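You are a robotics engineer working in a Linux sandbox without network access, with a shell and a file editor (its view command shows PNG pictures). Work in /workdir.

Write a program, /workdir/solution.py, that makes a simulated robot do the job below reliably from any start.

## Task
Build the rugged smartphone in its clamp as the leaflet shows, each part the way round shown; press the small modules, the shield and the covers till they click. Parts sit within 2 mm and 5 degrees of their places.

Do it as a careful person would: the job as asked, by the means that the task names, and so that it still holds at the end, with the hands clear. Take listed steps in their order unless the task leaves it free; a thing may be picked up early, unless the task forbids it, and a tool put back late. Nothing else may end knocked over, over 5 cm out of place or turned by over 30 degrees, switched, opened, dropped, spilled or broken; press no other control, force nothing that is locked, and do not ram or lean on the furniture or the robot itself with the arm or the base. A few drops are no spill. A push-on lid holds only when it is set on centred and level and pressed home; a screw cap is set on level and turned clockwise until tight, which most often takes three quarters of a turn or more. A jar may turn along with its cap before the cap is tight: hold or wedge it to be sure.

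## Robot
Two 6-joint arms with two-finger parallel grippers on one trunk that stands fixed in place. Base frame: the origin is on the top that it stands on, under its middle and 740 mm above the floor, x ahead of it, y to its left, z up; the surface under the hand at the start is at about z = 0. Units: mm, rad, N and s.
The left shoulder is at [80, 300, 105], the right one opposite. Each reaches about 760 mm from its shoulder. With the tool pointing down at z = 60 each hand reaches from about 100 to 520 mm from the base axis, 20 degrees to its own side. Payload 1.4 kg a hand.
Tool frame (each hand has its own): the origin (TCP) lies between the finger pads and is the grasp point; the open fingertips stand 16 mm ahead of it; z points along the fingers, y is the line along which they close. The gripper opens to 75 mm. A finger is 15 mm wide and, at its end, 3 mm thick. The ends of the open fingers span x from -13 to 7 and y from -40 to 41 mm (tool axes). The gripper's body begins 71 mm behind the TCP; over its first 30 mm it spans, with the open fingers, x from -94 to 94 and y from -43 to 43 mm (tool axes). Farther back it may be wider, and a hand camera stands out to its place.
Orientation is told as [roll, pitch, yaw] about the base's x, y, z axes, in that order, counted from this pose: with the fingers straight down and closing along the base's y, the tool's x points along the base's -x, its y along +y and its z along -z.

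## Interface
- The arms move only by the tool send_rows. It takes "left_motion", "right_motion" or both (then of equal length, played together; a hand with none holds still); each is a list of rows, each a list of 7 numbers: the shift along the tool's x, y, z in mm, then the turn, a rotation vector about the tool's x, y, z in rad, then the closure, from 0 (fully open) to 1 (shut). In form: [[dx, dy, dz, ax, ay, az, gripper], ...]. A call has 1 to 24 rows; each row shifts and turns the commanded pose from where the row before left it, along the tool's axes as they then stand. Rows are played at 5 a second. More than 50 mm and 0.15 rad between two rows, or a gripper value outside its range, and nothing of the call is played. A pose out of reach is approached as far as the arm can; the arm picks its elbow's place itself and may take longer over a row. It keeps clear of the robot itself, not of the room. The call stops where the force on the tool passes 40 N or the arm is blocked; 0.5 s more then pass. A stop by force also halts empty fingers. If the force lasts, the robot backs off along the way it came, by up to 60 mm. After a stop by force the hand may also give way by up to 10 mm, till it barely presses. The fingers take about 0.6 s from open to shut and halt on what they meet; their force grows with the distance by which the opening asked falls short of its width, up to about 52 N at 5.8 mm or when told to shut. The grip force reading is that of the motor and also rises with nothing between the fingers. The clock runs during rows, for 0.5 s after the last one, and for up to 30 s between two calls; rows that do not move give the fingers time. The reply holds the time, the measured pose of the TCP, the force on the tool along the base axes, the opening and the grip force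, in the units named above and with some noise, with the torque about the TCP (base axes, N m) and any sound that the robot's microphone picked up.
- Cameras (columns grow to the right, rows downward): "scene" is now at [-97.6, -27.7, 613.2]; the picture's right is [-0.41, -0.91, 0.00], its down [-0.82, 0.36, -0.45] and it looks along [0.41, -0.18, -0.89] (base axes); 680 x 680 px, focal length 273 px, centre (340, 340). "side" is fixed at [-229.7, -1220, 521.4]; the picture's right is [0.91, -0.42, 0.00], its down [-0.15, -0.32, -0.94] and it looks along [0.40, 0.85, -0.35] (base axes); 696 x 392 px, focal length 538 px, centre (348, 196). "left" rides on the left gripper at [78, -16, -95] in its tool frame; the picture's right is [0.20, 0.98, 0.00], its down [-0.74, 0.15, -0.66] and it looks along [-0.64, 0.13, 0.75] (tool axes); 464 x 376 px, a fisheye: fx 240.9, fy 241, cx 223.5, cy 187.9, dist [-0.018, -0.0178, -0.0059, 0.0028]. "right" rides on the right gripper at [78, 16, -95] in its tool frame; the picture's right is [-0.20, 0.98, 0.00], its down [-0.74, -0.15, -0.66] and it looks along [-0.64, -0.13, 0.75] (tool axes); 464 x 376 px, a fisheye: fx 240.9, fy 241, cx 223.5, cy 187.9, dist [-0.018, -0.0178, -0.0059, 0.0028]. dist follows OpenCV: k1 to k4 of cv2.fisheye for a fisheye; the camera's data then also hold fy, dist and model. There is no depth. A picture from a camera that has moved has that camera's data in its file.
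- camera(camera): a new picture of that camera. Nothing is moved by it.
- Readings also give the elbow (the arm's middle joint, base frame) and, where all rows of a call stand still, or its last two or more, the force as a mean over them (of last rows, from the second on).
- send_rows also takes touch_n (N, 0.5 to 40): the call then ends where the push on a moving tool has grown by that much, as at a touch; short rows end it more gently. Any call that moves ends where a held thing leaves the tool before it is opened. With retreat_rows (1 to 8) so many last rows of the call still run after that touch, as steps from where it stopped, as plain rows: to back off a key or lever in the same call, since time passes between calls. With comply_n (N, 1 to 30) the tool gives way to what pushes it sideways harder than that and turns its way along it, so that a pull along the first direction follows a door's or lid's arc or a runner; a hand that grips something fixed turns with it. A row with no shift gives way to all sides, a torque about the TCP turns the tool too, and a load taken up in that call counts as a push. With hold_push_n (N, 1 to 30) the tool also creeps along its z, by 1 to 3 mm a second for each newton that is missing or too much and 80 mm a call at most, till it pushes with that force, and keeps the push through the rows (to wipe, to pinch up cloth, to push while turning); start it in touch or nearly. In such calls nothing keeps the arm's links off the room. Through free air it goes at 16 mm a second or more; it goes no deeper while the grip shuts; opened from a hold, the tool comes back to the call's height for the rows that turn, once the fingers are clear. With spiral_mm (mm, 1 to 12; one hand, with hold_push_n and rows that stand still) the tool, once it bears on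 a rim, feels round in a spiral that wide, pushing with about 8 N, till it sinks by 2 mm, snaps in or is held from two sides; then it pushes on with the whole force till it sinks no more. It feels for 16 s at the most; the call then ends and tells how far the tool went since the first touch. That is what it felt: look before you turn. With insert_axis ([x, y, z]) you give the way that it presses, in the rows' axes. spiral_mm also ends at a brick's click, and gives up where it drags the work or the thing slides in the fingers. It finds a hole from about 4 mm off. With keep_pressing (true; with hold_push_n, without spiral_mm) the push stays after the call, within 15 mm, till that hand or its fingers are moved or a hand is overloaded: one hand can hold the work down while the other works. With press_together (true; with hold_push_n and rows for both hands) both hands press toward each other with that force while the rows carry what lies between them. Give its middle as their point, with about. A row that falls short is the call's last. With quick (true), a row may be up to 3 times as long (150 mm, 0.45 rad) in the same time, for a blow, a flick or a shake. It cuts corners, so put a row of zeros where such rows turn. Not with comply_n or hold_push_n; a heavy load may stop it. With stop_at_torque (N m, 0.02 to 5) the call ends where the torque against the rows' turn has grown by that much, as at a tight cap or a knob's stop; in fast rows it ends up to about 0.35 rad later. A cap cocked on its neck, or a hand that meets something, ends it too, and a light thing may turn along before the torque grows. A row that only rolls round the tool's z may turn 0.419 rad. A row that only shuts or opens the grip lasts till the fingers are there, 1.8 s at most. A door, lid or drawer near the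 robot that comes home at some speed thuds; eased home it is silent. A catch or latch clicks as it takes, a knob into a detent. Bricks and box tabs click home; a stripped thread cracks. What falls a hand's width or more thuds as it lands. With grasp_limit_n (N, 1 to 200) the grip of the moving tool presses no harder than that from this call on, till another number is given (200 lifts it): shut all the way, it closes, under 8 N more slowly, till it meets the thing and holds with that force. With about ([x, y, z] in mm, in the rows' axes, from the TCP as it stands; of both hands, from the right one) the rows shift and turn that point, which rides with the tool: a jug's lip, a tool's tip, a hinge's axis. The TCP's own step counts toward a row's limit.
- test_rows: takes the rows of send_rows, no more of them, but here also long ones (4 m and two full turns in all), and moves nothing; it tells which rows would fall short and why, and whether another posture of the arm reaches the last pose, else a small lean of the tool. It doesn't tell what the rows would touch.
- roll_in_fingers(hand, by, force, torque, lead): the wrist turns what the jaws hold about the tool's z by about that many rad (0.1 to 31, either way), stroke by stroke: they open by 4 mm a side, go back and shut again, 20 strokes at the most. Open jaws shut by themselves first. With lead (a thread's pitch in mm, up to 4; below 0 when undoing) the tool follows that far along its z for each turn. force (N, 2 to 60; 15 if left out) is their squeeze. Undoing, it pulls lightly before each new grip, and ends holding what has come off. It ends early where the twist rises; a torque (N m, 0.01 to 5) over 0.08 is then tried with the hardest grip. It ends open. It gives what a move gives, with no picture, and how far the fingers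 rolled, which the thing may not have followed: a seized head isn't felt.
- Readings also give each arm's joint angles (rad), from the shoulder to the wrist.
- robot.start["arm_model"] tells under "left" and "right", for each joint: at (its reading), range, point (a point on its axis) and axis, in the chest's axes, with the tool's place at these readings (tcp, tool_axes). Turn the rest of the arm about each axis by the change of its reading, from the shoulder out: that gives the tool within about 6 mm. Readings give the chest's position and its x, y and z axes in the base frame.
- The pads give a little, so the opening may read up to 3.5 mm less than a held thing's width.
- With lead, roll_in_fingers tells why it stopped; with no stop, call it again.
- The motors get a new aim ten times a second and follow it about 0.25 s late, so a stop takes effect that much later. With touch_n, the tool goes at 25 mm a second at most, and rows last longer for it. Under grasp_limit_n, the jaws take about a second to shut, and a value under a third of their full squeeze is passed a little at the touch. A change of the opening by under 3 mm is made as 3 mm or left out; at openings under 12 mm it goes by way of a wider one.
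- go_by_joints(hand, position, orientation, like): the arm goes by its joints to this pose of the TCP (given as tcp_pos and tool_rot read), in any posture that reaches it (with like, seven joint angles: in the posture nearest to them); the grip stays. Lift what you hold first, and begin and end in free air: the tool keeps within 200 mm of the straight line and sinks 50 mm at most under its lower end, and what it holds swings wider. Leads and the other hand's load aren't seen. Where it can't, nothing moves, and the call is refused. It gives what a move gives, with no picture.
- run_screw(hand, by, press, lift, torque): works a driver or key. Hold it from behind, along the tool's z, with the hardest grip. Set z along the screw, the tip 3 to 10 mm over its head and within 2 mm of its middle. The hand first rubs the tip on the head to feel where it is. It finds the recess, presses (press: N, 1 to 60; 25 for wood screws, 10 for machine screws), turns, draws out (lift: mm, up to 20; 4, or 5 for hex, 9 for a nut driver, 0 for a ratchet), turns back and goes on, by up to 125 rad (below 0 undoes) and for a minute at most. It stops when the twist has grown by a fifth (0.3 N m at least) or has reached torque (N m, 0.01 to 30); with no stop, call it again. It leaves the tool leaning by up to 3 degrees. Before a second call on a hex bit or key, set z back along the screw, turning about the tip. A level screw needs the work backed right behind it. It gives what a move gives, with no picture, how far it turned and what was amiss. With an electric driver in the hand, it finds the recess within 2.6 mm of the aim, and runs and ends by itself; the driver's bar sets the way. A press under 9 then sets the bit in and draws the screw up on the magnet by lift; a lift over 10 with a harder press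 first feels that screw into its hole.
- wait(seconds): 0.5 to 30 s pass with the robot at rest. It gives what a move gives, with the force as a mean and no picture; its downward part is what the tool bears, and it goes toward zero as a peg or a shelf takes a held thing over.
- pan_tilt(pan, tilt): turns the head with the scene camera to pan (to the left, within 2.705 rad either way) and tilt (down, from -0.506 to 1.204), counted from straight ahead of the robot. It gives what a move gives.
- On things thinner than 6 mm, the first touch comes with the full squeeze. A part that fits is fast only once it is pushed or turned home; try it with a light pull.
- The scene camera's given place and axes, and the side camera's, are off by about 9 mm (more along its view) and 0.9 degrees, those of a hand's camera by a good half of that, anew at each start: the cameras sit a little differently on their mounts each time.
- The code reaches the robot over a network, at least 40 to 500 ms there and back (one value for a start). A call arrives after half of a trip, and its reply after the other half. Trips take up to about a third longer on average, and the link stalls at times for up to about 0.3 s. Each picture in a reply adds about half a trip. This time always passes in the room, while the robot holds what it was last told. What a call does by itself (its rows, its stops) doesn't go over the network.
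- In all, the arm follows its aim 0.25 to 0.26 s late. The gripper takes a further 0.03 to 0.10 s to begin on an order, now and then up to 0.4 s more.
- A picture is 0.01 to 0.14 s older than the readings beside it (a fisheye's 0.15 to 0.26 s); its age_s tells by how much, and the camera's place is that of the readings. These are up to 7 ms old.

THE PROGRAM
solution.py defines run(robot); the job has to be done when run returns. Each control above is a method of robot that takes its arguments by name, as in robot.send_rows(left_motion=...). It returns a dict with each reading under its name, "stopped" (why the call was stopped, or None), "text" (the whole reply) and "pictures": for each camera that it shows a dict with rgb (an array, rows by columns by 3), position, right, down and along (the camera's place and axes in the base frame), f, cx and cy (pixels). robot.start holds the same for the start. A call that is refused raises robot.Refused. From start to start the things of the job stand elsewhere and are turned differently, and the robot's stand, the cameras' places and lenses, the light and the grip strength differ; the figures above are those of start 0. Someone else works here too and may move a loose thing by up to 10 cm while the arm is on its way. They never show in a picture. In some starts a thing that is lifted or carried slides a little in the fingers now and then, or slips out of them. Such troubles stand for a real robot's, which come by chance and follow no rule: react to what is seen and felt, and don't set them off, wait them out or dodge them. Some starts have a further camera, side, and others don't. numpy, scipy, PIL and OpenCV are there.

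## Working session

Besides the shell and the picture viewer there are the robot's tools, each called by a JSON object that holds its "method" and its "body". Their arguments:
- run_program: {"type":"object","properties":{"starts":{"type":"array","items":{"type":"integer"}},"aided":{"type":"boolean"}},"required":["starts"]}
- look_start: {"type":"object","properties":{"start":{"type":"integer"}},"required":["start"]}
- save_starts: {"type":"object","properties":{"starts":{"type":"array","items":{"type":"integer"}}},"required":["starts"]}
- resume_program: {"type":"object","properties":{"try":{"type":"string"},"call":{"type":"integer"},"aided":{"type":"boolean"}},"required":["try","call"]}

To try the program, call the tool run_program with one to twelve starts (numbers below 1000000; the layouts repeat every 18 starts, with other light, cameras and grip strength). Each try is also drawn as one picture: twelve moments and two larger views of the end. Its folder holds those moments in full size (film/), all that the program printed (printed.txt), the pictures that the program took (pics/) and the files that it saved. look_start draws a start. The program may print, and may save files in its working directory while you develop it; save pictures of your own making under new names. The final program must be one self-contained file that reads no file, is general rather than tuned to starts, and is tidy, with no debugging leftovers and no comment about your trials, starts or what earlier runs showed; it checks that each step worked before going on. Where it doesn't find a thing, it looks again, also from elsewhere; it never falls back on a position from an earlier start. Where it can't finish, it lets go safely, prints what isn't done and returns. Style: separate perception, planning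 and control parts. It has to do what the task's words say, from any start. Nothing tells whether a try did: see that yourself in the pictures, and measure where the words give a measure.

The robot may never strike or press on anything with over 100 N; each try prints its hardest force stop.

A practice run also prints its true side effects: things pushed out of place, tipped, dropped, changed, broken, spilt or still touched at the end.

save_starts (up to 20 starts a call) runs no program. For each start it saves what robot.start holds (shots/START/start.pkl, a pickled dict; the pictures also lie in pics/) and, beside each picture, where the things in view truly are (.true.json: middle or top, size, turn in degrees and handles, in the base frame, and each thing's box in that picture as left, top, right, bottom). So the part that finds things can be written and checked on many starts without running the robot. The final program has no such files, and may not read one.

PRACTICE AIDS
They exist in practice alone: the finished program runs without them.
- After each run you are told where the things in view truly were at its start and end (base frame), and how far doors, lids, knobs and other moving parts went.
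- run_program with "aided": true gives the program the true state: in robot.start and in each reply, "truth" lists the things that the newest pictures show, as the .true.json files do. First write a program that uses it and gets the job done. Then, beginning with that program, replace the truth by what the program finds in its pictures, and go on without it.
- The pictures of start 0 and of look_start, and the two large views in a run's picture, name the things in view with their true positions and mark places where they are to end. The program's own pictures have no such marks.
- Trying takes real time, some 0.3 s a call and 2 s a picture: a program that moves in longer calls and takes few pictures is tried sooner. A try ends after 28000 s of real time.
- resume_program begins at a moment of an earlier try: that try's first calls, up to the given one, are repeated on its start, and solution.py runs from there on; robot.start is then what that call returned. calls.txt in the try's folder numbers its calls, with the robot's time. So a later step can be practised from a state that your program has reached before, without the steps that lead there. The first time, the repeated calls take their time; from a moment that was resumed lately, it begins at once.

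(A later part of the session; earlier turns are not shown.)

```bash
cd /workdir && cat src/g_plan.py src/h_hand.py
```

```text
# ======================================================================================
# Planning: what is in the way, how to take a part, and how to get there
# ======================================================================================

TIP = np.array([1.5, 0.0, 16.0])
TIP_HALF_WIDTH = 5.0
TRAVEL_HEIGHT = 62.0
PICK_PLAY = 6.0
TILTS = (0.0, -0.12, -0.24, -0.36, -0.48, -0.62, 0.15, 0.3, 0.45)
FINGER_POINTS = np.array([section[corner] + across * (section[corner + 1] - section[corner])
                          for section in [FINGER[i] + share * (FINGER[i + 1] - FINGER[i])
                                          for i, shares in ((0, (0, 0.2, 0.45, 0.7)), (1, (0, 0.3, 0.6, 1))) for share in shares]
                          for corner in (0, 2) for across in (0, 0.5, 1)]
                         + [(x, y, TIP[2]) for x in (-3.5, 1.5, 6.5) for y in (0, 2.6)])
BODY_POINTS = np.array([(-52, 0, -108), (0, 0, -108), (58, 0, -105), (-44, 0, -145)])
BODY_CORNERS = np.array([(x, y, -71) for x in (-94, 20) for y in (-43, 0, 43)])


def tip_of(tool):
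    return moved(tool, TIP)


def tool_at(tip, yaw, tilt=0.0):
    """The tool with its fingertips at a point; a tilt below zero lowers the camera's side."""
    return pose(tip, rotation((0, 0, yaw)) @ rotation((0, tilt, 0)) @ DOWN) @ pose(-TIP)


def parked(hand):
    side = 1 if hand == "left" else -1
    return tool_at((266, side * 441, 120), side * 0.6)


class Hold:
    """One way of holding a part: tool is the tool's pose in the part's frame."""

    def __init__(self, hand, grip, quarter, tilt):
        self.hand, self.tilt, self.side = hand, tilt, (hand, grip[0], quarter)
        _, x, y, self.width, self.height = grip
        self.tool = tool_at((x, y, self.height + TIP_HALF_WIDTH * abs(np.sin(tilt))), quarter * np.pi / 2, tilt)

    def centred(self, in_tool):
        """A part's pose in the tool's frame, once the shutting fingers have squared and centred it."""
        middle = moved(in_tool, tip_of(self.tool))
        turn = np.cross(in_tool[:3, :3] @ self.tool[:3, 1], (0, 1, 0))
        return shifted(screw(turn, middle, 1.0) @ in_tool, (0, -middle[1], 0))


def holds_of(grips):
    return [Hold(hand, grip, quarter, tilt) for hand in HANDS for grip in grips
            for quarter in ((1, 3) if grip[0] == "x" else (0, 2)) for tilt in TILTS]


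class Room:
    """Everything that a hand has to keep clear of while the other is parked, as boxes with margins."""

    def __init__(self, world, hand, without=None):
        self.world, self.hand, self.chain = world, hand, world.chains[hand]
        boxes = [(pose((0, 0, 400)), (22, 22, 400), 12), (pose(), (45, 45, 25), 4)]
        for chain in world.chains.values():
            boxes += [(pose(chain.points[0] * (1, 1, 0)), *box) for box in (((38, 100, 8), 4), ((36, 36, 145), 3))]
        self.robot_boxes = len(boxes)
        if world.leaflet is not None:
            phone, sheet = world.where("phone"), world.leaflet @ pose(axes=rotation((0, LEAFLET_LEAN, 0)))
            boxes += [(sheet @ pose((90, 0, LEAFLET_HEIGHT / 2 - 20)), (90, LEAFLET_WIDTH / 2 + 3, LEAFLET_HEIGHT / 2 + 20), 7),
                      (world.leaflet @ pose((96, 0, 0)), (96, LEAFLET_WIDTH / 2, 5), 4),
                      (phone, (123, 43.5, 7), 2.5), (phone @ pose((114, 0, 0)), (10, 9, 23), 2)]
            boxes += [(phone @ pose((side * 89, 0, 0)), (7, 27, 18), 0.5) for side in (1, -1)]
            boxes += [(phone @ pose((side * 80.75, 0, 0)), (1.5, 39, 22), 0) for side in (1, -1)]
            boxes += [(phone @ pose((0, side * 37.55, 0)), (82, 1.5, 22), 0) for side in (1, -1)]
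        for name in world.things():
            if name in PARTS and name != without and world.holder[name] not in HANDS:
                place = world.where(name)
                boxes += [(place @ pose((points.min(0) + points.max(0)) / 2), np.ptp(points, axis=0) / 2, 0 if world.holder[name] else 2)
                          for points, _, _ in SOLIDS[name] if np.ptp(points[:, 2]) > 0.5]
        for arm, chain in world.chains.items():
            if arm != hand:
                tool, joints, _ = chain.forward(chain.solve(parked(arm)))
                boxes += [(pose(centre), (42, 42, 42), 15)
                          for centre in np.vstack([self._arm_points(joints, 1), moved(tool, BODY_POINTS), tool[:3, 3]])]
        self.frames = np.array([inverse(box[0])[:3] for box in boxes])
        self.halves, self.margins = np.array([box[1] for box in boxes]), np.array([box[2] for box in boxes])

    @staticmethod
    def _arm_points(joints, first):
        return np.array([joints[i] + share * (joints[i + 1] - joints[i]) for i in range(first, 3) for share in (0.33, 0.67, 1)]
                        + [joints[4]])

    def distance(self, points, radii=0.0, squeeze=0.0):
        """How far balls are from the nearest box, beyond its margin. squeeze shrinks the robot's own body."""
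        outside = np.abs(self.frames[:, :, :3] @ points.T + self.frames[:, :, 3:]) - self.halves[:, :, None]
        distance = np.linalg.norm(np.maximum(outside, 0), axis=1) + np.minimum(outside.max(1), 0)
        distance[:self.robot_boxes] += squeeze
        return (distance - self.margins[:, None] - radii).min(0)

    def around_fingers(self, tool, gap, squeeze=0.0):
        finger = FINGER_POINTS + (0, gap / 2, 0)
        return self.distance(moved(tool, np.vstack([finger, finger * (1, -1, 1)])), 0, squeeze).min()

    def around_arm(self, tool, margin=0.04, squeeze=0.0):
        """The room around the gripper's body and the arm; below zero also if the pose is out of reach."""
        angles = self.world.angles_for(self.hand, tool)
        if self.chain.margin(angles) < margin:
            return -50.0
        joints = self.chain.forward(angles)[1]
        balls = np.vstack([moved(tool, BODY_POINTS), self._arm_points(joints, 2)[1:]])
        upper_arm = joints[1] + np.linspace(0, 0.6, 4)[:, None] * (joints[2] - joints[1])
        own = np.linalg.norm(balls[:4, None] - upper_arm, axis=2).min() - 80 + squeeze
        return min(self.distance(balls, 42, squeeze).min(), self.distance(moved(tool, BODY_CORNERS), 5, squeeze).min(),
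                   own, balls[:, 2].min() - 50)

    def eased(self, tool, margin=0.06):
        """The pose, leaning about the fingertips as far as the wrist needs."""
        for _ in range(8):
            angles = self.world.angles_for(self.hand, tool)
            excess = 0.15 if angles is None else angles[3] - self.chain.limits[3, 1] + margin
            if excess <= 0:
                break
            tip = tip_of(tool)
            tool = screw(unit(np.cross(tip - self.chain.points[0], UP)), tip, min(excess + 0.005, 0.3)) @ tool
        return tool

    def _leg(self, start, end):
        """Poses along a straight line between two poses, kept off the arm's own foot."""
        foot = self.chain.points[0] * (1, 1, 0)
        tips, facing = [tip_of(start) - foot, tip_of(end) - foot], []
        for tip, tool in zip(tips, (start, end)):
            local = rotation((0, 0, -np.arctan2(tip[1], tip[0]))) @ tool[:3, :3] @ DOWN
            yaw = np.arctan2(local[1, 0] - local[0, 1], local[0, 0] + local[1, 1])
            facing.append(np.r_[yaw, rotation_vector(local @ rotation((0, 0, -yaw)))])
        radii = [np.hypot(*tip[:2]) for tip in tips]
        count = int(max(np.linalg.norm(tips[1] - tips[0]) / 35, np.abs(facing[1] - facing[0]).max() / 0.14)) + 1
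        poses = []
        for share in np.arange(1, count + 1) / count:
            tip, turn = tips[0] + share * (tips[1] - tips[0]), facing[0] + share * (facing[1] - facing[0])
            least = min(radii[0] + 900 * share, radii[1] + 900 * (1 - share), 240, max(radii))
            tip[:2] *= max(1, least / np.hypot(*tip[:2]))
            axes = rotation((0, 0, np.arctan2(tip[1], tip[0]))) @ rotation(turn[1:]) @ rotation((0, 0, turn[0])) @ DOWN
            poses.append(self.eased(pose(tip + foot, axes) @ pose(-TIP), 0.06 if share < 1 else 0.02))
        return poses

    def route(self, start, end, gap):
        """Poses from one pose to another: up, across by the way with the most room, and down."""
        high = [self.eased(shifted(tool, UP * max(TRAVEL_HEIGHT - tip_of(tool)[2], 0))) for tool in (start, end)]
        foot, best = self.chain.points[0] * (1, 1, 0), None
        stops = [None] + [tool_at(foot + (radius * np.cos(heading), radius * np.sin(heading), TRAVEL_HEIGHT + 15), heading)
                          for radius in (270, 210, 330) for heading in (0, -0.5, 0.5, -0.9, 0.9)]
        for stop in stops:
            poses = self._leg(*high) if stop is None else self._leg(high[0], stop) + self._leg(stop, high[1])
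            room = min(min(self.around_arm(tool, 0.0), self.around_fingers(tool, gap)) for tool in poses)
            if best is None or room > best[0] + 1:
                best = room, poses
            if room > 0:
                break
        rise = [self.eased(shifted(start, UP * lift), 0.02) for lift in (12, 25) if lift < tip_of(high[0])[2] - tip_of(start)[2]]
        return rise + high[:1] + best[1] + [end]

    def cost(self, tool, gap, slack=0.0):
        """How awkward it is to work at a pose; infinite if it can't be done.

        With slack, tight places count too, above all by the robot's body, which the robot itself keeps clear of."""
        if any(hand == self.hand and np.all(np.less(apart(tool, other), (8, 0.1))) for hand, other in self.world.barred):
            return np.inf
        squeeze, raised = 20 * slack, shifted(tool, UP * (TRAVEL_HEIGHT - tip_of(tool)[2]))
        arm = self.around_arm(tool, 0.07 - 0.015 * slack, squeeze)
        fingers = self.around_fingers(tool, gap, squeeze / 3) if arm > -2 * slack else -np.inf
        if fingers < -slack or self.around_arm(self.eased(raised), squeeze=squeeze) < -2 * slack:
            return np.inf
        angles, tilt = self.world.angles_for(self.hand, tool), np.arccos(min(-tool[2, 2], 1.0))
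        return (3 * tilt ** 2 + 0.3 * tilt + 2 * max(0.15 - self.chain.margin(angles), 0) + 0.25 * max(2.5 - fingers, 0)
                + 0.02 * max(10 + squeeze - arm, 0) + 2.5 * max(1.1 - self.chain.bend(angles), 0) ** 2)


class Move:
    """A hold, and where the part goes with it: a place in the phone's frame, or a spot on the table."""

    def __init__(self, part, hold, place=None, spot=None):
        self.part, self.hold, self.place, self.spot = part, hold, place, spot


class Planner:
    """Chooses holds, spots on the table and points of view."""

    def __init__(self, world):
        self.world, self.setbacks, self.views = world, collections.Counter(), []
        self.cells = grid(330, 840, 30, 0).reshape(-1, 3) + (330, 0, 0)
        reach = np.min([np.hypot(*(self.cells - chain.points[0])[:, :2].T) for chain in world.chains.values()], 0)
        self.cells = self.cells[(reach > 70) & (reach < 600)]

    def _rooms(self, part):
        return {hand: Room(self.world, hand, part.name) for hand in HANDS}

    def _takings(self, part, rooms, holds):
        """The costs of the holds with which a part can be taken from where it lies."""
        lying, play = levelled(self.world.where(part.name)), 2 if self.world.holder[part.name] else PICK_PLAY
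        for slack in (0.0, 1.5):
            costs = {hold: rooms[hold.hand].cost(lying @ hold.tool, hold.width + play, slack) for hold in holds}
            costs = {hold: cost + 0.4 * self.setbacks[part.name, hold.side] for hold, cost in costs.items() if cost < np.inf}
            if costs:
                break
        return costs

    def _seatings(self, part, rooms, holds):
        """For each hold with which a part can go into the phone, the cost and the place. A leaning hand skids when it presses."""
        phone, found = self.world.where("phone"), {}
        for slack in (0.0, 1.0):
            for hold, place in itertools.product(holds, part.places):
                cost = 1.5 * rooms[hold.hand].cost(phone @ place @ hold.tool, hold.width, slack) + 6 * max(abs(hold.tilt) - 0.25, 0)
                if cost < found.get(hold, (np.inf,))[0]:
                    found[hold] = cost, place
            if found:
                break
        return {hold: (cost + 0.4 * self.setbacks[part.name, hold.side], place) for hold, (cost, place) in found.items()}

    @staticmethod
    def _best_few(costs):
        best = {}
        for hold in sorted(costs, key=costs.get):
            best.setdefault(hold.side, hold)
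        return {hold: costs[hold] for hold in list(best.values())[:4]}

    def _detour(self, part, rooms, takings, seatings):
        """The cost of the best way by a free spot on the table, the hold that takes the part there, and the spot."""
        takings, seatings = self._best_few(takings), self._best_few(seatings)
        spots = grid(170, 480, 30, 0).reshape(-1, 3) + (290, 0, 0)
        spots = spots[rooms["left"].distance(spots + 4 * UP) > part.radius + 14]
        effort = sum(np.linalg.norm(spots - self.world.where(name)[:3, 3], axis=1) for name in (part.name, "phone")) / 1500
        for hand in {next(iter(holds)).hand for holds in (takings, seatings) if holds}:
            effort += np.maximum(np.abs(np.hypot(*(spots - self.world.chains[hand].points[0])[:, :2].T) - 290) - 50, 0) / 200
        best = np.inf, None, None
        for rank, index in enumerate(np.argsort(effort)[:60]):
            for yaw in np.arange(12) * np.pi / 6:
                spot = flat_pose(*spots[index, :2], yaw)
                there, hold = min(((cost + rooms[hold.hand].cost(spot @ hold.tool, hold.width + 2 * PICK_PLAY), hold)
                                   for hold, cost in takings.items()), key=lambda item: item[0])
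                if there < best[0]:
                    there += min((cost + rooms[each.hand].cost(spot @ each.tool, each.width + 2 * PICK_PLAY)
                                  for each, cost in seatings.items()), default=0)
                    best = min(best, (there, hold, spot), key=lambda item: item[0])
            if best[0] < min(takings.values()) + min(seatings.values(), default=0) + 0.2 + 0.05 * rank:
                break
        return best

    def next_move(self, part):
        """The next move toward a part's place; None if there is none."""
        rooms, holds = self._rooms(part), holds_of(part.grips)
        takings, seatings = self._takings(part, rooms, holds), self._seatings(part, rooms, holds)
        if not takings:
            return self._clearing(part)
        direct = {hold: takings[hold] + seatings[hold][0] for hold in takings if hold in seatings}
        hold, seating_costs = min(direct, key=direct.get, default=None), {hold: cost for hold, (cost, _) in seatings.items()}
        toll = 0.7 * (1 + self.setbacks[part.name, "detour"])
        if seatings and direct.get(hold, np.inf) > min(takings.values()) + min(seating_costs.values()) + toll:
            cost, carrying, spot = self._detour(part, rooms, takings, seating_costs)
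            NOTE("detour", cost, direct.get(hold))
            if cost + toll < direct.get(hold, np.inf):
                return Move(part, carrying, spot=spot)
        NOTE("direct", direct.get(hold))
        return hold and Move(part, hold, place=seatings[hold][1])

    def _clearing(self, part):
        """A move that takes a neighbour out of the way of a part."""
        world = self.world
        gaps = {other: apart(world.where(other.name), world.where(part.name))[0] - other.radius - part.radius
                for other in PARTS.values() if other is not part and other.name in world.things() and other.name not in world.seated}
        for other in sorted(gaps, key=gaps.get):
            rooms = self._rooms(other)
            takings = self._takings(other, rooms, holds_of(other.grips)) if gaps[other] < 25 else None
            _, hold, spot = self._detour(other, rooms, takings, {}) if takings else (0, None, None)
            if hold:
                return Move(other, hold, spot=spot)
        return None

    def spot_for(self, part, hold):
        """A free spot for a part that is in the hand; None if there is none."""
        rooms = self._rooms(part)
        seatings = {each: cost for each, (cost, _) in self._seatings(part, rooms, holds_of(part.grips)).items()}
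        return self._detour(part, rooms, {hold: 0.0}, seatings)[2]

    def pressing(self, part, working):
        """The hold with which shut fingertips press on a part's top; None if there is none."""
        _, x, y, _, _ = part.grips[0]
        rooms, lying = self._rooms(part), levelled(self.world.where(part.name))
        costs = {hold: rooms[hold.hand].cost(lying @ hold.tool, 0, 0.5) + 0.5 * (hold.hand != working)
                 + 0.1 * apart(lying @ hold.tool, self.world.where(hold.hand))[1] + 0.3 * self.setbacks[part.name, "press", hold.side]
                 for hold in holds_of([(axis, x, y, 0, part.size[2]) for axis in "xy"])}
        hold = min(costs, key=costs.get)
        return hold if costs[hold] < np.inf else None

    def views_of(self, name, hand):
        """Poses from which a hand's camera sees a thing from several sides."""
        point, foot = self.world.where(name)[:3, 3] * (1, 1, 0), self.world.chains[hand].points[0] * (1, 1, 0)
        for turn, ahead, height, tilt in ((0, 20, 105, 0), (0.9, 6, 75, 0), (-0.9, 6, 75, 0), (0, 0, 60, -0.3)):
            yaw = np.arctan2(*(point - foot)[1::-1]) + turn
            span = point + ahead * np.array([np.cos(yaw), np.sin(yaw), 0]) - foot
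            yield tool_at(foot + unit(span) * min(np.linalg.norm(span), 480) + height * UP, yaw, tilt)

    def prepare_views(self, lenses, scenery):
        """Work out which cells of the table the cameras show from the poses that the hands can take."""
        for hand in HANDS:
            room, mount, lens = Room(self.world, hand), self.world.values[hand, "mount"], lenses[hand]
            foot, fingers = room.chain.points[0] * (1, 1, 0), (Shape(finger_solids(0)), inverse(mount))
            for radius, heading, turn in itertools.product((190, 280, 370, 440), np.arange(-100, 101, 25) * DEG, (0, -1.1, 1.1, -1.9, 1.9)):
                tool = room.eased(tool_at(foot + (radius * np.cos(heading), radius * np.sin(heading), 110), heading + turn))
                if min(room.around_arm(tool), room.around_fingers(tool, 0)) > 8:
                    camera = inverse(tool @ mount)
                    cells = moved(camera, self.cells)
                    shown = lens.inside(lens.project(cells), 30) & (np.linalg.norm(cells, axis=1) < 350)
                    shown &= ~hidden([fingers] + [(shape, camera @ place) for shape, place in scenery], cells)
                    self.views.append((hand, tool, shown))

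    def search_views(self, centre, spread, working):
        """Hands and poses that show the table around a point; each place comes up again from elsewhere."""
        interest, views = np.exp(-np.hypot(*(self.cells - centre)[:, :2].T) / spread) + 0.002, list(self.views)
        while views:
            tips = {hand: tip_of(self.world.where(hand)) for hand in HANDS}
            worth = [interest[shown].sum() * (1 if hand == working else 0.5) / (600 + np.linalg.norm(tip_of(tool) - tips[hand]))
                     for hand, tool, shown in views]
            working, tool, shown = views.pop(int(np.argmax(worth)))
            interest[shown] *= 0.08
            yield working, tool
# ======================================================================================
# Control: one hand
# ======================================================================================

FULL_GAP = 75.0
PAD_GIVE = 1.1
STIFFNESS = 0.8
STILL = np.zeros(6)


class Hand:
    """Moves a hand to true poses. command is the pose that the motors were last told."""

    def __init__(self, robot, world, name):
        self.robot, self.world, self.name = robot, world, name
        self.command, self.closure, self.reply = world.postures[name].tool, 0.0, robot.start

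    def tool(self):
        return self.world.where(self.name)

    def gap(self):
        return self.world.gaps[self.name]

    def push(self):
        """The force with which the tool bears down."""
        return self.reply[self.name + "_contact_force"][2]

    def touches(self):
        return self.push() > 6

    def _take(self, reply):
        self.reply = reply
        self.world.read(self.name, reply)
        self.world.heard.update(re.findall("snap|pop", str(reply.get("heard"))))

    def _motion(self, rows):
        return {self.name + "_motion": [[*map(float, row), self.closure] for row in rows]}

    def _commands(self, poses):
        """The commands that bring the tool to true poses, as far as the model of the arm's errors tells."""
        angles = [self.world.angles_for(self.name, tool) for tool in poses]
        return [self.world.chains[self.name].forward(each)[0] for each in angles if each is not None]

    def send(self, rows, **options):
        """Play twists from the commanded pose on; tells whether all of them were played."""
        for first in range(0, len(rows), 24):
            batch = rows[first:first + 24]
            self._take(self.robot.send_rows(**self._motion(batch), **options))
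            CALL(self, batch, options)
            if self.reply["stopped"] or "out of reach" in self.reply["text"]:
                self.relax()
                return False
            for row in batch:
                self.command = self.command @ from_twist(row)
        return True

    def relax(self):
        """Command the pose that the tool has, so that it pushes on nothing."""
        position, orientation, angles = (self.reply[f"{self.name}_{key}"] for key in ("tcp_pos", "tool_rot", "joint angles"))
        self.command = read_pose(self.reply, self.name)
        try:
            self._take(self.robot.go_by_joints(hand=self.name, position=position, orientation=orientation, like=angles))
        except self.robot.Refused as refusal:
            NOTE("REFUSED", refusal)

    def meets_robot(self, poses):
        """Whether the arm would meet the robot's own body on a way through true poses."""
        commands = [self.command] + self._commands(poses)
        rows = [to_twist(inverse(a) @ b) for a, b in zip(commands, commands[1:])]
        return "meet the robot" in self.robot.test_rows(**self._motion(rows))["text"]

    def play(self, commands, step=45.0, **options):
        rows, before = [], self.command
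        for command in commands:
            twist = to_twist(inverse(before) @ command)
            count = int(max(np.linalg.norm(twist[:3]) / step, np.linalg.norm(twist[3:]) / 0.145)) + 1
            between = [before @ from_twist(twist * i / count) for i in range(count + 1)]
            rows += [to_twist(inverse(a) @ b) for a, b in zip(between, between[1:])]
            before = command
        return self.send(rows, **options)

    def shift(self, vector, **options):
        return self.play([shifted(self.command, vector)], **options)

    def follow(self, poses, **options):
        return self.play(self._commands(poses), **options)

    def nudge(self, target, gain=1.0):
        """Move the command by what the tool lacks of a true pose."""
        return self.play([self.command @ from_twist(gain * to_twist(inverse(self.tool()) @ target))], 20.0)

    def settle(self, target, sideways, upward, radius=25.0, tries=12):
        """Nudge the hand, whose joints stick and jump, till what lies within a radius of its tips is near enough."""
        for attempt in range(tries):
            tool = self.tool()
            shift, turn = tip_of(tool) - tip_of(target), radius * rotation_vector(tool[:3, :3] @ target[:3, :3].T)
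            if max(np.hypot(*shift[:2]), 1.6 * abs(turn[2])) <= sideways and max(abs(shift[2]), np.hypot(*turn[:2])) <= upward:
                return True
            if self.touches() or not self.nudge(target, max(0.8 ** attempt, 0.6)):
                break
        return False

    def touch_down(self):
        """Go down till the tool doesn't follow any more."""
        self.shift(-4 * UP)
        for _ in range(4):
            height = tip_of(self.tool())[2]
            if self.touches() or not self.shift(-6 * UP) or height - tip_of(self.tool())[2] < 3:
                break

    def ease_off(self):
        """Take a push off, and slowly: a hand that springs back pulls out what it holds."""
        for _ in range(4):
            if self.touches():
                self.shift(UP * (self.push() - 3) / STIFFNESS, step=5.0)
        self.relax()

    def feel_in(self):
        """Let the robot feel a part into its place."""
        if self.send([STILL] * 2, hold_push_n=12, spiral_mm=2.5, insert_axis=list(map(float, self.command[:3, :3].T @ -UP))):
            self.ease_off()
        self.world.doubt(self.name)

    def bear_down(self, force):
        """Push harder and harder, till something snaps, the force is reached or the fingertips skid."""
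        snaps, start = self.world.heard["snap"], tip_of(self.tool())
        NOTE("bear")
        for _ in range(10):
            lack, skid = force - self.push(), np.hypot(*(tip_of(self.tool()) - start)[:2])
            if lack <= 0 or skid > 5 or self.world.heard["snap"] > snaps:
                break
            if not self.shift(-UP * np.clip(lack / STIFFNESS, 4, 14), step=8.0):
                break
        self.ease_off()
        self.world.doubt(self.name)

    def set_gap(self, gap, **options):
        self.closure = float(np.clip(1 - gap / FULL_GAP, 0, 1))
        return self.send([STILL], **options)
```

```bash
cd /workdir && cat src/c_vision.py src/f_sight.py
```

```text
# ======================================================================================
# Perception: cameras, ray casting of the shapes, and fitting a shape to a picture
# ======================================================================================


class Picture:
    """One picture with its lens model and the camera pose that came with it."""

    def __init__(self, data, camera=None):
        self.camera = camera
        self.rgb = np.asarray(data["rgb"], np.float32)
        self.focal = np.array([data["f"], data.get("fy", data["f"])])
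        self.centre = np.array([data["cx"], data["cy"]])
        self.dist = np.asarray(data["dist"]) if data.get("model") == "fisheye" else None
        self.pose = pose(data["position"], orthonormal(np.stack([data["right"], data["down"], data["along"]], 1)))
        self.size = np.array(self.rgb.shape[1::-1])
        colours = self.rgb[::4, ::4].reshape(-1, 3)
        red, _, blue = ((colours + 1) / (colours[:, 1:2] + 1)).T
        bluish = (red > 0.6) & (red < 0.95) & (blue > red * 1.18) & (blue < 1.45) & (colours[:, 1] > 50)
        self.table_colour = np.median(colours[bluish], 0) if bluish.sum() > 50 else TABLE.copy()

    def _stretch(self, angle):
        k, square = self.dist, angle * angle
        return 1 + square * (k[0] + square * (k[1] + square * (k[2] + square * k[3])))

    def project(self, points):
        """Pixels of points given in the camera's frame."""
        if self.dist is None:
            return self.centre + self.focal * points[..., :2] / np.maximum(points[..., 2:], 1e-3)
        radius = np.hypot(points[..., :1], points[..., 1:2]) + 1e-9
        angle = np.minimum(np.arctan2(radius, points[..., 2:]), 1.4)
        return self.centre + self.focal * points[..., :2] * (angle * self._stretch(angle) / radius)

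    def rays(self, pixels):
        """Unit directions of pixels in the camera's frame."""
        plane = (pixels - self.centre) / self.focal
        if self.dist is None:
            return unit(np.concatenate([plane, np.ones_like(plane[..., :1])], -1))
        radius = np.hypot(plane[..., :1], plane[..., 1:]) + 1e-9
        angle = radius
        for _ in range(6):
            angle = np.minimum(radius / self._stretch(angle), 1.4)
        return np.concatenate([plane * np.sin(angle) / radius, np.cos(angle)], -1)

    def inside(self, pixels, margin=1.0):
        result = np.all((pixels >= margin) & (pixels <= self.size - 1 - margin), -1)
        if self.dist is not None:
            result &= np.linalg.norm((pixels - self.centre) / self.focal, axis=-1) < 0.97 - margin / self.focal[0]
        return result

    def sample(self, pixels):
        """Colours at a two-dimensional array of pixel positions."""
        return cv2.remap(self.rgb, pixels.astype(np.float32), None, cv2.INTER_CUBIC, borderMode=cv2.BORDER_REPLICATE)

    def foreign(self):
        """For each pixel, how much its colour differs from the table's around it. Soft shadows don't count."""
        colours, table = log_colours(cv2.GaussianBlur(self.rgb, (0, 0), 0.7)), log_colours(self.table_colour)
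        alike = np.float32(np.linalg.norm((colours - table) * (0.3, 1, 1), axis=2) < 0.3)[::4, ::4, None]
        around = cv2.GaussianBlur(colours[::4, ::4] * alike, (0, 0), 6) + 0.02 * table
        difference = colours - cv2.resize(around / (cv2.GaussianBlur(alike, (0, 0), 6)[..., None] + 0.02), tuple(self.size))
        difference[..., 0] = np.maximum(-0.5 - difference[..., 0], 0) * 0.7
        return np.linalg.norm(difference, axis=2)

    def paint(self, colours):
        """The colours that surfaces are expected to have under this picture's light."""
        return np.minimum(colours * (self.table_colour / TABLE), 255).astype(np.float32)


class Shape:
    """A rigid thing made of convex solids, each given as (corner points, colour, trust in its edges).

    A backdrop looks the same, but counts as so much farther away that it hides nothing that lies on it."""

    def __init__(self, solids, outline_only=False, backdrop=False):
        self.outline_only, self.nearer = outline_only, 0.8 if backdrop else 1.0
        planes, colours, edges, sides, trusts, self.spans, centres, radii = [], [], [], [], [], [], [], []
        for points, colour, trust in solids:
            hull, first = ConvexHull(points), len(planes)
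            _, keep, face = np.unique(hull.equations.round(3) + 0.0, axis=0, return_index=True, return_inverse=True)
            face, decal = face.ravel(), np.ptp(points[:, 2]) < 0.25
            for plane in hull.equations[keep]:
                planes.append(plane)
                colours.append(np.array(colour, float) * (1.0 if decal else 0.68 + 0.32 * abs(plane[2])))
            for a, triangle in enumerate(hull.simplices if trust else ()):
                for corner, b in enumerate(hull.neighbors[a]):
                    ends = points[np.delete(triangle, corner)]
                    if a < b and face[a] != face[b] and not (decal and ends[:, 2].min() < points[:, 2].max()):
                        edges.append(ends)
                        sides.append((first + face[a], first + face[b]))
                        trusts.append(trust)
            self.spans.append((first, len(planes)))
            centres.append(0.5 * (points.min(0) + points.max(0)))
            radii.append(np.linalg.norm(points - centres[-1], axis=1).max())
        self.planes, self.colours = np.array(planes), np.array(colours)
        self.edges, self.sides = np.array(edges).reshape(-1, 2, 3), np.array(sides, int).reshape(-1, 2)
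        self.centres, self.radii, self.trust = np.array(centres), np.array(radii), np.array(trusts)
        self.corners = np.concatenate([solid[0] for solid in solids])

    def cast(self, placement, rays):
        """Index of the face that each ray from the camera meets first (or -1), and one over its distance."""
        eye = inverse(placement)[:3, 3]
        local = np.ascontiguousarray((rays @ placement[:3, :3]).T, np.float32)
        height = self.planes[:, :3] @ eye + self.planes[:, 3]
        scaled = (-self.planes[:, :3] / np.where(np.abs(height) < 1e-6, 1e-6, height)[:, None]).astype(np.float32)
        distance = np.linalg.norm(self.centres - eye, axis=1)
        cone = np.where(distance > self.radii, np.sqrt(np.maximum(1 - (self.radii / distance) ** 2, 0)), -1)
        near = unit(self.centres - eye).astype(np.float32) @ local > cone[:, None] - 1e-5
        faces, nearness = np.full(len(rays), -1), np.zeros(len(rays), np.float32)
        for solid in np.flatnonzero(near.any(1)):
            first, last = self.spans[solid]
            front = height[first:last] > 0
            if not front.any():
                continue
            index = np.flatnonzero(near[solid])
            reach = scaled[first:last] @ local[:, index]
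            entry = reach[front]
            closest = entry.min(0)
            hit = (closest > reach[~front].max(0)) & (closest > nearness[index])
            faces[index[hit]] = first + np.flatnonzero(front)[entry[:, hit].argmin(0)]
            nearness[index[hit]] = closest[hit]
        return faces, nearness * self.nearer


def cast(bodies, rays):
    """Face labels of rays through bodies [(shape, pose in the camera's frame)] and each label's colour.

    Label 0 is the table, then follow the faces of the bodies in their order."""
    flat = rays.reshape(-1, 3)
    labels, nearest, colours = np.zeros(len(flat), int), np.zeros(len(flat), np.float32), [TABLE[None]]
    for shape, placement in bodies:
        faces, nearness = shape.cast(placement, flat)
        closer = nearness > nearest
        labels[closer], nearest[closer] = faces[closer] + sum(map(len, colours)), nearness[closer]
        colours.append(shape.colours)
    return labels.reshape(rays.shape[:-1]), np.concatenate(colours)


def hidden(bodies, points):
    """Which points in the camera's frame have one of the bodies before them."""
    flat = points.reshape(-1, 3)
    nearest = np.max([shape.cast(placement, unit(flat))[1] for shape, placement in bodies] + [np.zeros(len(flat))], 0)
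    return (nearest * (np.linalg.norm(flat, axis=1) - 1.5) > 1).reshape(points.shape[:-1])


STEP = 0.5
PROFILE = (np.arange(20) - 9.5) * STEP
BLUR = np.exp(-0.5 * ((PROFILE[3:-3, None] - PROFILE) / 0.85) ** 2).astype(np.float32)
BLUR /= BLUR.sum(1, keepdims=True)
OPPONENT = np.array([[0.58, 0.58, 0.58], [1.0, -1.0, 0.0], [0.58, 0.58, -1.15]], np.float32)


class Edges:
    """Short colour profiles across the visible edges of a shape, as predicted and as found in a picture."""

    def __init__(self, picture, shape, placement, others, limit=600):
        self.picture = picture
        eye = inverse(placement)[:3, 3]
        facing = (shape.planes[:, :3] @ eye + shape.planes[:, 3] > 0)[shape.sides].any(1)
        ends, sides = shape.edges[facing], shape.sides[facing]
        length = np.linalg.norm(np.diff(picture.project(moved(placement, ends)), axis=1)[:, 0], axis=1)
        counts = np.round(length / max(1.2, length.sum() / (1.6 * limit)) + 0.2).astype(int)
        edge = np.repeat(np.arange(len(ends)), counts)
        along = (np.arange(len(edge)) - np.repeat(np.cumsum(counts) - counts, counts) + 0.5) / counts[edge]
        direction = ends[edge, 1] - ends[edge, 0]
        points = ends[edge, 0] + along[:, None] * direction
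        pixels = picture.project(moved(placement, points))
        tangents = unit(picture.project(moved(placement, points + 0.05 * unit(direction))) - pixels)
        normals = tangents[:, ::-1] * (1, -1)
        bodies = [(shape, placement)] + list(others)
        beside, _ = cast(bodies, picture.rays(pixels[:, None] + normals[:, None] * PROFILE[9:11, None]))
        seen = (beside[:, :, None] == sides[edge][:, None] + 1).any((1, 2)) & (beside[:, 0] != beside[:, 1])
        seen &= picture.inside(pixels, 4) & (beside <= len(shape.planes)).any(1)
        if shape.outline_only:
            seen &= ((beside == 0) | (beside > len(shape.planes))).any(1)
        self.points, self.pixels, self.normals = points[seen], pixels[seen], normals[seen]
        self.trust = shape.trust[facing][edge][seen]
        self.spacing = float(np.mean(length[edge] / counts[edge])) if len(edge) else 1.0
        self.labels, colours = cast(bodies, picture.rays(self._across(PROFILE)))
        self.nominal = picture.paint(colours)
        self.colours = self.nominal.copy()

    def _across(self, offsets):
        return self.pixels[:, None] + self.normals[:, None] * offsets[:, None]

    def observed(self, margin):
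        """The picture's profiles, longer than the predicted ones by a margin of steps at each end."""
        places = self._across((np.arange(len(BLUR) + 2 * margin) - (len(BLUR) - 1) / 2 - margin) * STEP)
        tangents = self.normals[:, None, ::-1] * (1, -1) * min(0.4 * self.spacing, 1.5)
        return (self.picture.sample(places - tangents) + self.picture.sample(places + tangents)) / 2

    def predicted(self):
        return BLUR @ self.colours[self.labels]

    def adapt_colours(self):
        """Let each face take the colour that it has in the picture; faces that hardly show keep their own."""
        labels, count = self.labels.ravel(), len(self.colours)
        weight = np.bincount(labels, np.tile(BLUR.sum(0), len(self.labels)), count)[:, None]
        observed = self.observed(0)
        for _ in range(8):
            error = (BLUR.T @ (observed - self.predicted())).reshape(-1, 3)
            pull = np.stack([np.bincount(labels, error[:, channel], count) for channel in range(3)], 1)
            self.colours += (1.3 * (pull + 0.5 * (self.nominal - self.colours)) / (weight + 1)).astype(np.float32)
            np.clip(self.colours, 0, 255, out=self.colours)

    def match(self, reach):
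        """Shifts along the normals, how well each profile matches at each shift (up to 1), and its contrast."""
        margin = int(np.ceil(reach / STEP))
        window = np.hanning(len(BLUR) + 1)[1:-1, None].astype(np.float32) ** 0.5
        wanted = np.diff(self.predicted() @ OPPONENT.T, axis=1) * window
        found = np.diff(self.observed(margin) @ OPPONENT.T, axis=1)
        found = np.lib.stride_tricks.sliding_window_view(found, len(window), 1) * window[:, 0]
        contrast = np.sqrt((wanted ** 2).sum((1, 2)))
        energy = np.sqrt((found ** 2).sum((2, 3)) + 16 + 0.04 * contrast[:, None] ** 2)
        score = np.einsum("nkc,nsck->ns", wanted, found) / energy / (contrast[:, None] + 1e-3)
        return np.arange(-margin, margin + 1) * STEP, score, contrast

    def jacobian(self, placement):
        """How far each edge point moves along its normal for a twist of the shape in its own frame."""
        gradient = np.stack([((self.picture.project(moved(placement, self.points + 0.01 * axis)) - self.pixels)
                              * self.normals).sum(1) / 0.01 for axis in np.eye(3)], 1)
        return np.concatenate([gradient, np.cross(self.points, gradient)], 1)


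class Fit:
    """A shape's pose in the camera's frame, refined from a guess with the given spread (a twist's covariance).

    information and pull are the picture's own normal equations for a twist from the pose found; support is the
    share of the shape's visible edges that were found where they belong."""

    def __init__(self, picture, shape, guess, spread, others=(), reaches=(4, 2, 1.5), limit=600):
        prior = np.linalg.inv(np.diag(np.square(spread)) if np.ndim(spread) == 1 else spread)
        self.pose, self.support, self.count, self.play = guess, 0.0, 0, np.zeros(6)
        self.information, self.pull = np.zeros((6, 6)), np.zeros(6)
        for reach in reaches:
            edges = Edges(picture, shape, self.pose, others, limit)
            if len(edges.points) < 12:
                self.support = 0.0
                return
            if reach <= 2:
                edges.adapt_colours()
            step = self._solve(edges, reach, prior, to_twist(inverse(guess) @ self.pose))
            self.pose, self.count = self.pose @ from_twist(step), len(edges.points)

    def _solve(self, edges, reach, prior, offset):
        shifts, score, contrast = edges.match(reach + 1)
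        jacobian = edges.jacobian(self.pose)
        strength = edges.trust * contrast ** 2 / (contrast ** 2 + 12.0 ** 2)
        left, middle, right = score[:, :-2], score[:, 1:-1], score[:, 2:]
        peaks = (middle >= left) & (middle > right) & (middle > 0.3)
        places = shifts[1:-1] + STEP * np.where(peaks, 0.5 * (left - right) / np.minimum(left + right - 2 * middle, -1e-6), 0)
        quality = np.where(peaks, middle ** 4, 0)
        trust = strength * min(edges.spacing, 4.0) / 1.2 ** 2
        step = np.zeros(6)
        for width in np.r_[np.geomspace(max(0.7 * reach, 0.5), 0.5, 8), 0.5, 0.5]:
            share = quality * np.exp(-0.5 * ((places - (jacobian @ step)[:, None]) / width) ** 2)
            total = share.sum(1)
            target = (share * places).sum(1) / (total + 1e-9)
            belief = total / (total + 0.15)
< truncated lines 260-307 >
...ax(), likeness.shape)
        found.append((float(likeness[row, column]), guess @ flat_pose((column - margin) * cell, (row - margin) * cell, turn)))
    return sorted(found, key=lambda item: -item[0])


# ======================================================================================
# Perception: taking pictures, and measuring the things in them
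# ======================================================================================


def on_table(shift, turn):
    """The spread of a thing that lies flat on the table."""
    return np.array([shift, shift, 0.05, 1e-4, 1e-4, turn])


class Sight:
    """Takes pictures and tells the world what they show."""

    def __init__(self, robot, world):
        self.robot, self.world, self.finger_shapes, self.scenery = robot, world, {}, []

    def take(self, camera):
        return Picture(self.robot.camera(camera=camera)["pictures"][camera], camera)

    def shape(self, name):
        if name not in HANDS:
            return SHAPES[name]
        gap = round(self.world.gaps[name], 1)
        if gap not in self.finger_shapes:
            self.finger_shapes[gap] = Shape(finger_solids(gap), outline_only=True)
        return self.finger_shapes[gap]

    def in_front(self, picture, name, placement=None, slack=0.0, on_top=False):
        """The other things, in the camera's frame, that may show beside or before this one.

        What a hollow part goes over is only its backdrop; so is everything for a part that lies on top."""
        world, camera = self.world, inverse(self.world.camera(picture)[0])
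        placement = camera @ world.where(name) if placement is None else placement
        radius = np.linalg.norm(self.shape(name).corners, axis=1).max() + slack
        covering, bodies = name in PARTS and PARTS[name].hollow and world.holder[name], []
        for other in world.things() + [picture.camera] * (picture.camera in HANDS):
            place = camera @ world.where(other)
            reach = radius / np.linalg.norm(placement[:3, 3]) + (
                np.linalg.norm(self.shape(other).corners, axis=1).max() / np.linalg.norm(place[:3, 3]))
            if other != name and np.linalg.norm(unit(place[:3, 3]) - unit(placement[:3, 3])) < reach:
                beneath = other in SHAPES and (on_top or covering and not (other in PARTS and PARTS[other].lid))
                bodies.append((BACKDROPS[other] if beneath else self.shape(other), place))
        return bodies

    def _noise(self, picture, name, placement):
        """The errors that remain in a fit because a shape is not quite like the real thing.

        On the phone, whose edges get mixed up with a part's own, the part's distance and lean are less sure."""
        eye = inverse(placement)[:3, 3]
        distance, size = np.linalg.norm(eye), np.ptp(self.shape(name).corners[:, :2], axis=0).mean()
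        blur, vague = 0.12 * distance / picture.focal[0], 0.002
        if name in PARTS and 10 < (self.world.camera(picture)[0] @ placement)[2, 3] < PARTS[name].places[0][2, 3] + 9:
            vague = 0.016 if PARTS[name].lid else 0.005
        noise = np.diag([blur ** 2] * 3 + [(2 * blur / size) ** 2 + vague ** 2] * 2 + [(2 * blur / size) ** 2])
        noise[:3, :3] += np.outer(eye, eye) * ((2.5 * blur / size) ** 2 + vague ** 2)
        return noise

    def fit(self, picture, name, play=np.zeros(6)):
        """The best fit of a thing near where it is expected; play is the spread by which it may have moved since."""
        expected, covariance = self.world.expect(picture, name)
        covariance = covariance + np.diag(np.square(play))
        guess, spread, shape = expected, covariance, self.shape(name)
        pixel, size = np.linalg.norm(guess[:3, 3]) / picture.focal[0], np.ptp(shape.corners, axis=0)
        radius, turn = 3 * np.sqrt(np.trace(spread[:3, :3])), 3 * np.sqrt(spread[5, 5])
        others = self.in_front(picture, name, guess, radius)
        if name not in HANDS and max(radius, turn * size.max() / 2) > 5 * pixel:
            cell = max(1.2 * pixel, size.max() / 90)
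            step = min(2.5 * cell / size.max(), 0.2)
            turns = np.arange(-(turn // step), turn // step + 1) * step
            height = FLOOR if name == "phone" else size[2] - 1
            guess = search(picture, shape, guess, radius + 2 * cell, turns, cell, height, others)[0][1]
            spread = spread + np.diag(np.square([cell, cell, 0, 0, 0, step]))
        spread = spread + np.diag(np.square([0.3, 0.3, 0.3, 0.003, 0.003, 0.003]))
        if name in HANDS and radius > 8:
            tries = [Fit(picture, shape, shifted(guess, shift), 2 * spread, others, (10, 6, 4, 2, 1.5), 250)
                     for shift in itertools.product((-6, 0, 6), (-6, 0, 6), (-13, 0, 13))]
            guess = max(tries, key=lambda each: each.support).pose
        fit = Fit(picture, shape, guess, 2 * spread, others, (4, 2, 1.5), 900 if name == "phone" else 500)
        for first in (8, 14, 22) if name == "phone" and radius > 10 else ():
            if fit.support < 0.58:
                reaches = [*np.geomspace(first, 4, first // 3), 3, 2, 1.5]
                fit = max(fit, Fit(picture, shape, guess, 2 * spread, others, reaches, 900), key=lambda each: each.support)
        error, covariance = to_twist(inverse(fit.pose) @ expected), covariance + self._noise(picture, name, fit.pose)
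        weight = np.linalg.solve(np.eye(6) + fit.information @ covariance, fit.information)
        error -= np.linalg.solve(fit.information + np.linalg.inv(covariance), fit.pull)
        fit.surprise, fit.play, fit.blind = float(error @ weight @ error), play, radius > 10
        return fit

    def accept(self, picture, name, fit):
        if name not in HANDS:
            self.world.loosen(name, fit.play)
        self.world.update(lambda: self.world.camera(picture), name, fit.pose, fit.information, fit.pull,
                          self._noise(picture, name, fit.pose))

    def measure(self, picture, name, support=0.5, play=np.zeros(6)):
        """Take in a thing's pose from a picture, if it is found where it is expected."""
        fit = self.fit(picture, name, play)
        good = fit.support >= max(support, 0.42 * fit.blind) and fit.surprise <= 40 and fit.count >= 25
        TRACE(name, fit, good)
        if good:
            self.accept(picture, name, fit)
        return good

    def _locate(self, picture):
        """Measure the phone. It is not to be mistaken, so where a clear fit surprises, the arm is to blame."""
        fit = self.fit(picture, "phone")
        clear = fit.support > 0.55 and fit.count > 400
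        TRACE("phone", fit, True)
        if clear and fit.surprise > 20:
            self.world.doubt(picture.camera, fit.surprise > 120)
        elif not clear and (fit.blind or fit.support < 0.4 or fit.surprise > 40 or fit.count < 25):
            return False
        self.accept(picture, "phone", fit)
        return True

    def shows(self, picture, name, within):
        place = self.world.expect(picture, name)[0][:3, 3]
        return np.linalg.norm(place) < within and place[2] > 0 and picture.inside(picture.project(place), 12)

    def likeness(self, picture, name):
        return Likeness(picture, SHAPES[name], self.world.expect(picture, name)[0], self.in_front(picture, name))

    def lay(self, name):
        """Take it that a part which was let go has come to lie flat on the table."""
        place = self.world.where(name)
        self.world.set(name, flat_pose(*place[:2, 3], yaw_of(place)), on_table(2.5, 0.06))

    def _lay(self, picture, name, fit):
        """Start afresh with a part that was found lying on the table."""
        place = self.world.camera(picture)[0] @ fit.pose
        self.world.set(name, flat_pose(*place[:2, 3], yaw_of(place)), on_table(30, 0.3))
        self.accept(picture, name, fit)

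    def _track(self, picture, name):
        """Measure a part that nothing should have moved; one that has gone from the table counts as lost."""
        expected = self.likeness(picture, name)
        if expected.shown < 0.5:
            return False
        if self.measure(picture, name, 0.58):
            return True
        if self.world.holder[name] == "phone" and not PARTS[name].clicks:
            return self.measure(picture, name, 0.65, on_table(1.5, 0.02))
        if self.world.holder[name] is None and expected.shown > 0.9 and expected.filled < 0.35:
            NOTE("lost", name)
            self.world.lost.add(name)
        return False

    def _follow(self, picture, name, anew):
        """Measure a part in the hand or on the phone, which may have slid.

        The camera always sees a held part alike, so its pictures are only taken in when they show a change."""
        world = self.world
        fit = still = self.fit(picture, name)
        TRACE(name, fit, True)
        for play in (world.play(name, 0.7, 0.04), world.play(name, 2.5, 0.2), np.repeat((1.5, 0.12), 3)):
            if fit.support < 0.75 or fit.surprise > 12:
                other = self.fit(picture, name, play)
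                TRACE("  wider", other, True)
                if other.support > fit.support + 0.1 or other.support > fit.support - 0.05 and other.surprise < fit.surprise - 12:
                    fit = other
        if fit.support < (0.3 if fit is still else 0.4) or fit.surprise > 40 or fit.count < 25:
            return False
        if anew or fit is not still or world.holder[name] not in HANDS:
            NOTE("   taken", fit.play, to_twist(inverse(still.pose) @ fit.pose))
            self.accept(picture, name, fit)
        return True

    def _confirm(self, picture, name):
        """Measure a part on the table that was seen a moment ago, though the fingers may hide or shade it."""
        if self.measure(picture, name, 0.38) or self.measure(picture, name, 0.58, on_table(2.5, 0.12)):
            return True
        faint = self.fit(picture, name)
        shaded = faint.surprise <= 40 and (faint.support > 0.22 or self.likeness(picture, name).filled > 0.8)
        return shaded or self._inspect(picture, name)

    def _inspect(self, picture, name):
        """Measure a part on the table anew, whichever way round it lies."""
        part, (guess, spread) = PARTS[name], self.world.expect(picture, name)
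        radius = 5 + 3 * np.sqrt(spread[0, 0] + spread[1, 1])
        fits = fits_near(part, picture, guess, radius, self.in_front(picture, name, guess, radius))
        fit = fits[0]
        NOTE("inspect", name, [(each.score, each.support, each.likeness.clean, each.likeness.shown) for each in fits], apart(fit.pose, guess))
        stayed = np.all(np.less(apart(fit.pose, guess), (4, 0.2)))
        if fit.score < 0.12 or fit.support < (0.35 if stayed else 0.5) or fit.likeness.clean < (0.5 if part.lid else 0.75):
            return False
        if not stayed or not self.measure(picture, name, 0.58):
            self._lay(picture, name, fit)
        return True

    def _recover(self, picture, name):
        """Find a part near where it was last, though it may have come to lie at a slant on other things."""
        world, camera, fits = self.world, self.world.camera(picture)[0], []
        for height, lean in itertools.product((5, FLOOR + 1, FLOOR + 9), ((0, 0), (0.35, 0), (-0.35, 0), (0, 0.35), (0, -0.35))):
            guess = inverse(camera) @ pose((*world.where(name)[:2, 3], height), rotation((*lean, 0)))
            fits += fits_near(PARTS[name], picture, guess, 50, *(self.in_front(picture, name, guess, 50, on_top) for on_top in (False, True)))
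        fit = max(fits, key=lambda each: each.score * each.likeness.shown)
        NOTE("recover", name, fit.score, fit.support, fit.likeness.shown, to_twist(camera @ fit.pose))
        if fit.score < 0.2 or fit.support < 0.5 or fit.likeness.shown < 0.7:
            return False
        world.set(name, inverse(world.where("phone")) @ camera @ fit.pose, [8, 8, 8, 0.2, 0.2, 0.2], "phone")
        self.accept(picture, name, fit)
        return True

    def _discover(self, picture, seen):
        """Find parts in the patches on the table that nothing known explains."""
        world, camera = self.world, self.world.camera(picture)[0]
        names = [name for name in world.things() if name in seen or name == "phone" or world.holder[name]] + [picture.camera]
        bodies = [(self.shape(name), inverse(camera) @ world.where(name)) for name in names]
        bodies += [(shape, inverse(camera) @ place) for shape, place in self.scenery]
        for point, width, colour in patches(picture, camera, bodies, 400):
            if point[0] < 0 or cast(bodies, unit(moved(inverse(camera), point[None])))[0].any():
                continue
            found = []
            for name, part in PARTS.items():
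                if name not in seen and not world.holder.get(name) and may_be(part, picture, width, colour):
                    fit = fits_near(part, picture, inverse(camera) @ flat_pose(*point[:2]), 0.6 * part.radius, bodies)[0]
                    found.append((fit.score * fit.likeness.clean ** 2, name, fit))
            score, name, fit = max(found, key=lambda item: item[0], default=(0, None, None))
            if score > (0.25 if name in world.things() else 0.15) and fit.support > 0.58 and (
                    fit.likeness.clean > (0.65 if PARTS[name].lid else 0.86) and fit.likeness.shown > 0.85 and fit.likeness.free > 0.55):
                if name not in world.things() or apart(camera @ fit.pose, world.where(name))[0] > 4:
                    NOTE("found", name, score, (camera @ fit.pose)[:2, 3], name in world.things())
                    self._lay(picture, name, fit)
                seen.add(name)
                bodies.append((SHAPES[name], fit.pose))

    def look(self, hand, focus=None, anew=False):
        """Take a picture with a hand's camera and measure all that it shows; gives the names of those things.

        focus is the part at work; with anew, it is measured afresh."""
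        world, picture, seen = self.world, self.take(hand), set()
        NOTE("look", hand, focus)
        if self.shows(picture, "phone", 330) and self._locate(picture):
            seen.add("phone")
        if world.gaps[hand] > 3:
            self.measure(picture, hand, 0.3)
        if focus in world.things():
            if world.holder[focus]:
                found = self._follow(picture, focus, anew)
            else:
                found = self._inspect(picture, focus) if anew else self._confirm(picture, focus)
            seen |= {focus} if found else set()
        for name in world.things():
            if name in PARTS and name != focus and self.shows(picture, name, 230 if world.holder[name] else 380):
                seen |= {name} if self._track(picture, name) else set()
        if self.scenery:
            self._discover(picture, seen)
        if focus in world.lost and self._recover(picture, focus):
            seen.add(focus)
        self.picture = picture
        return seen
```

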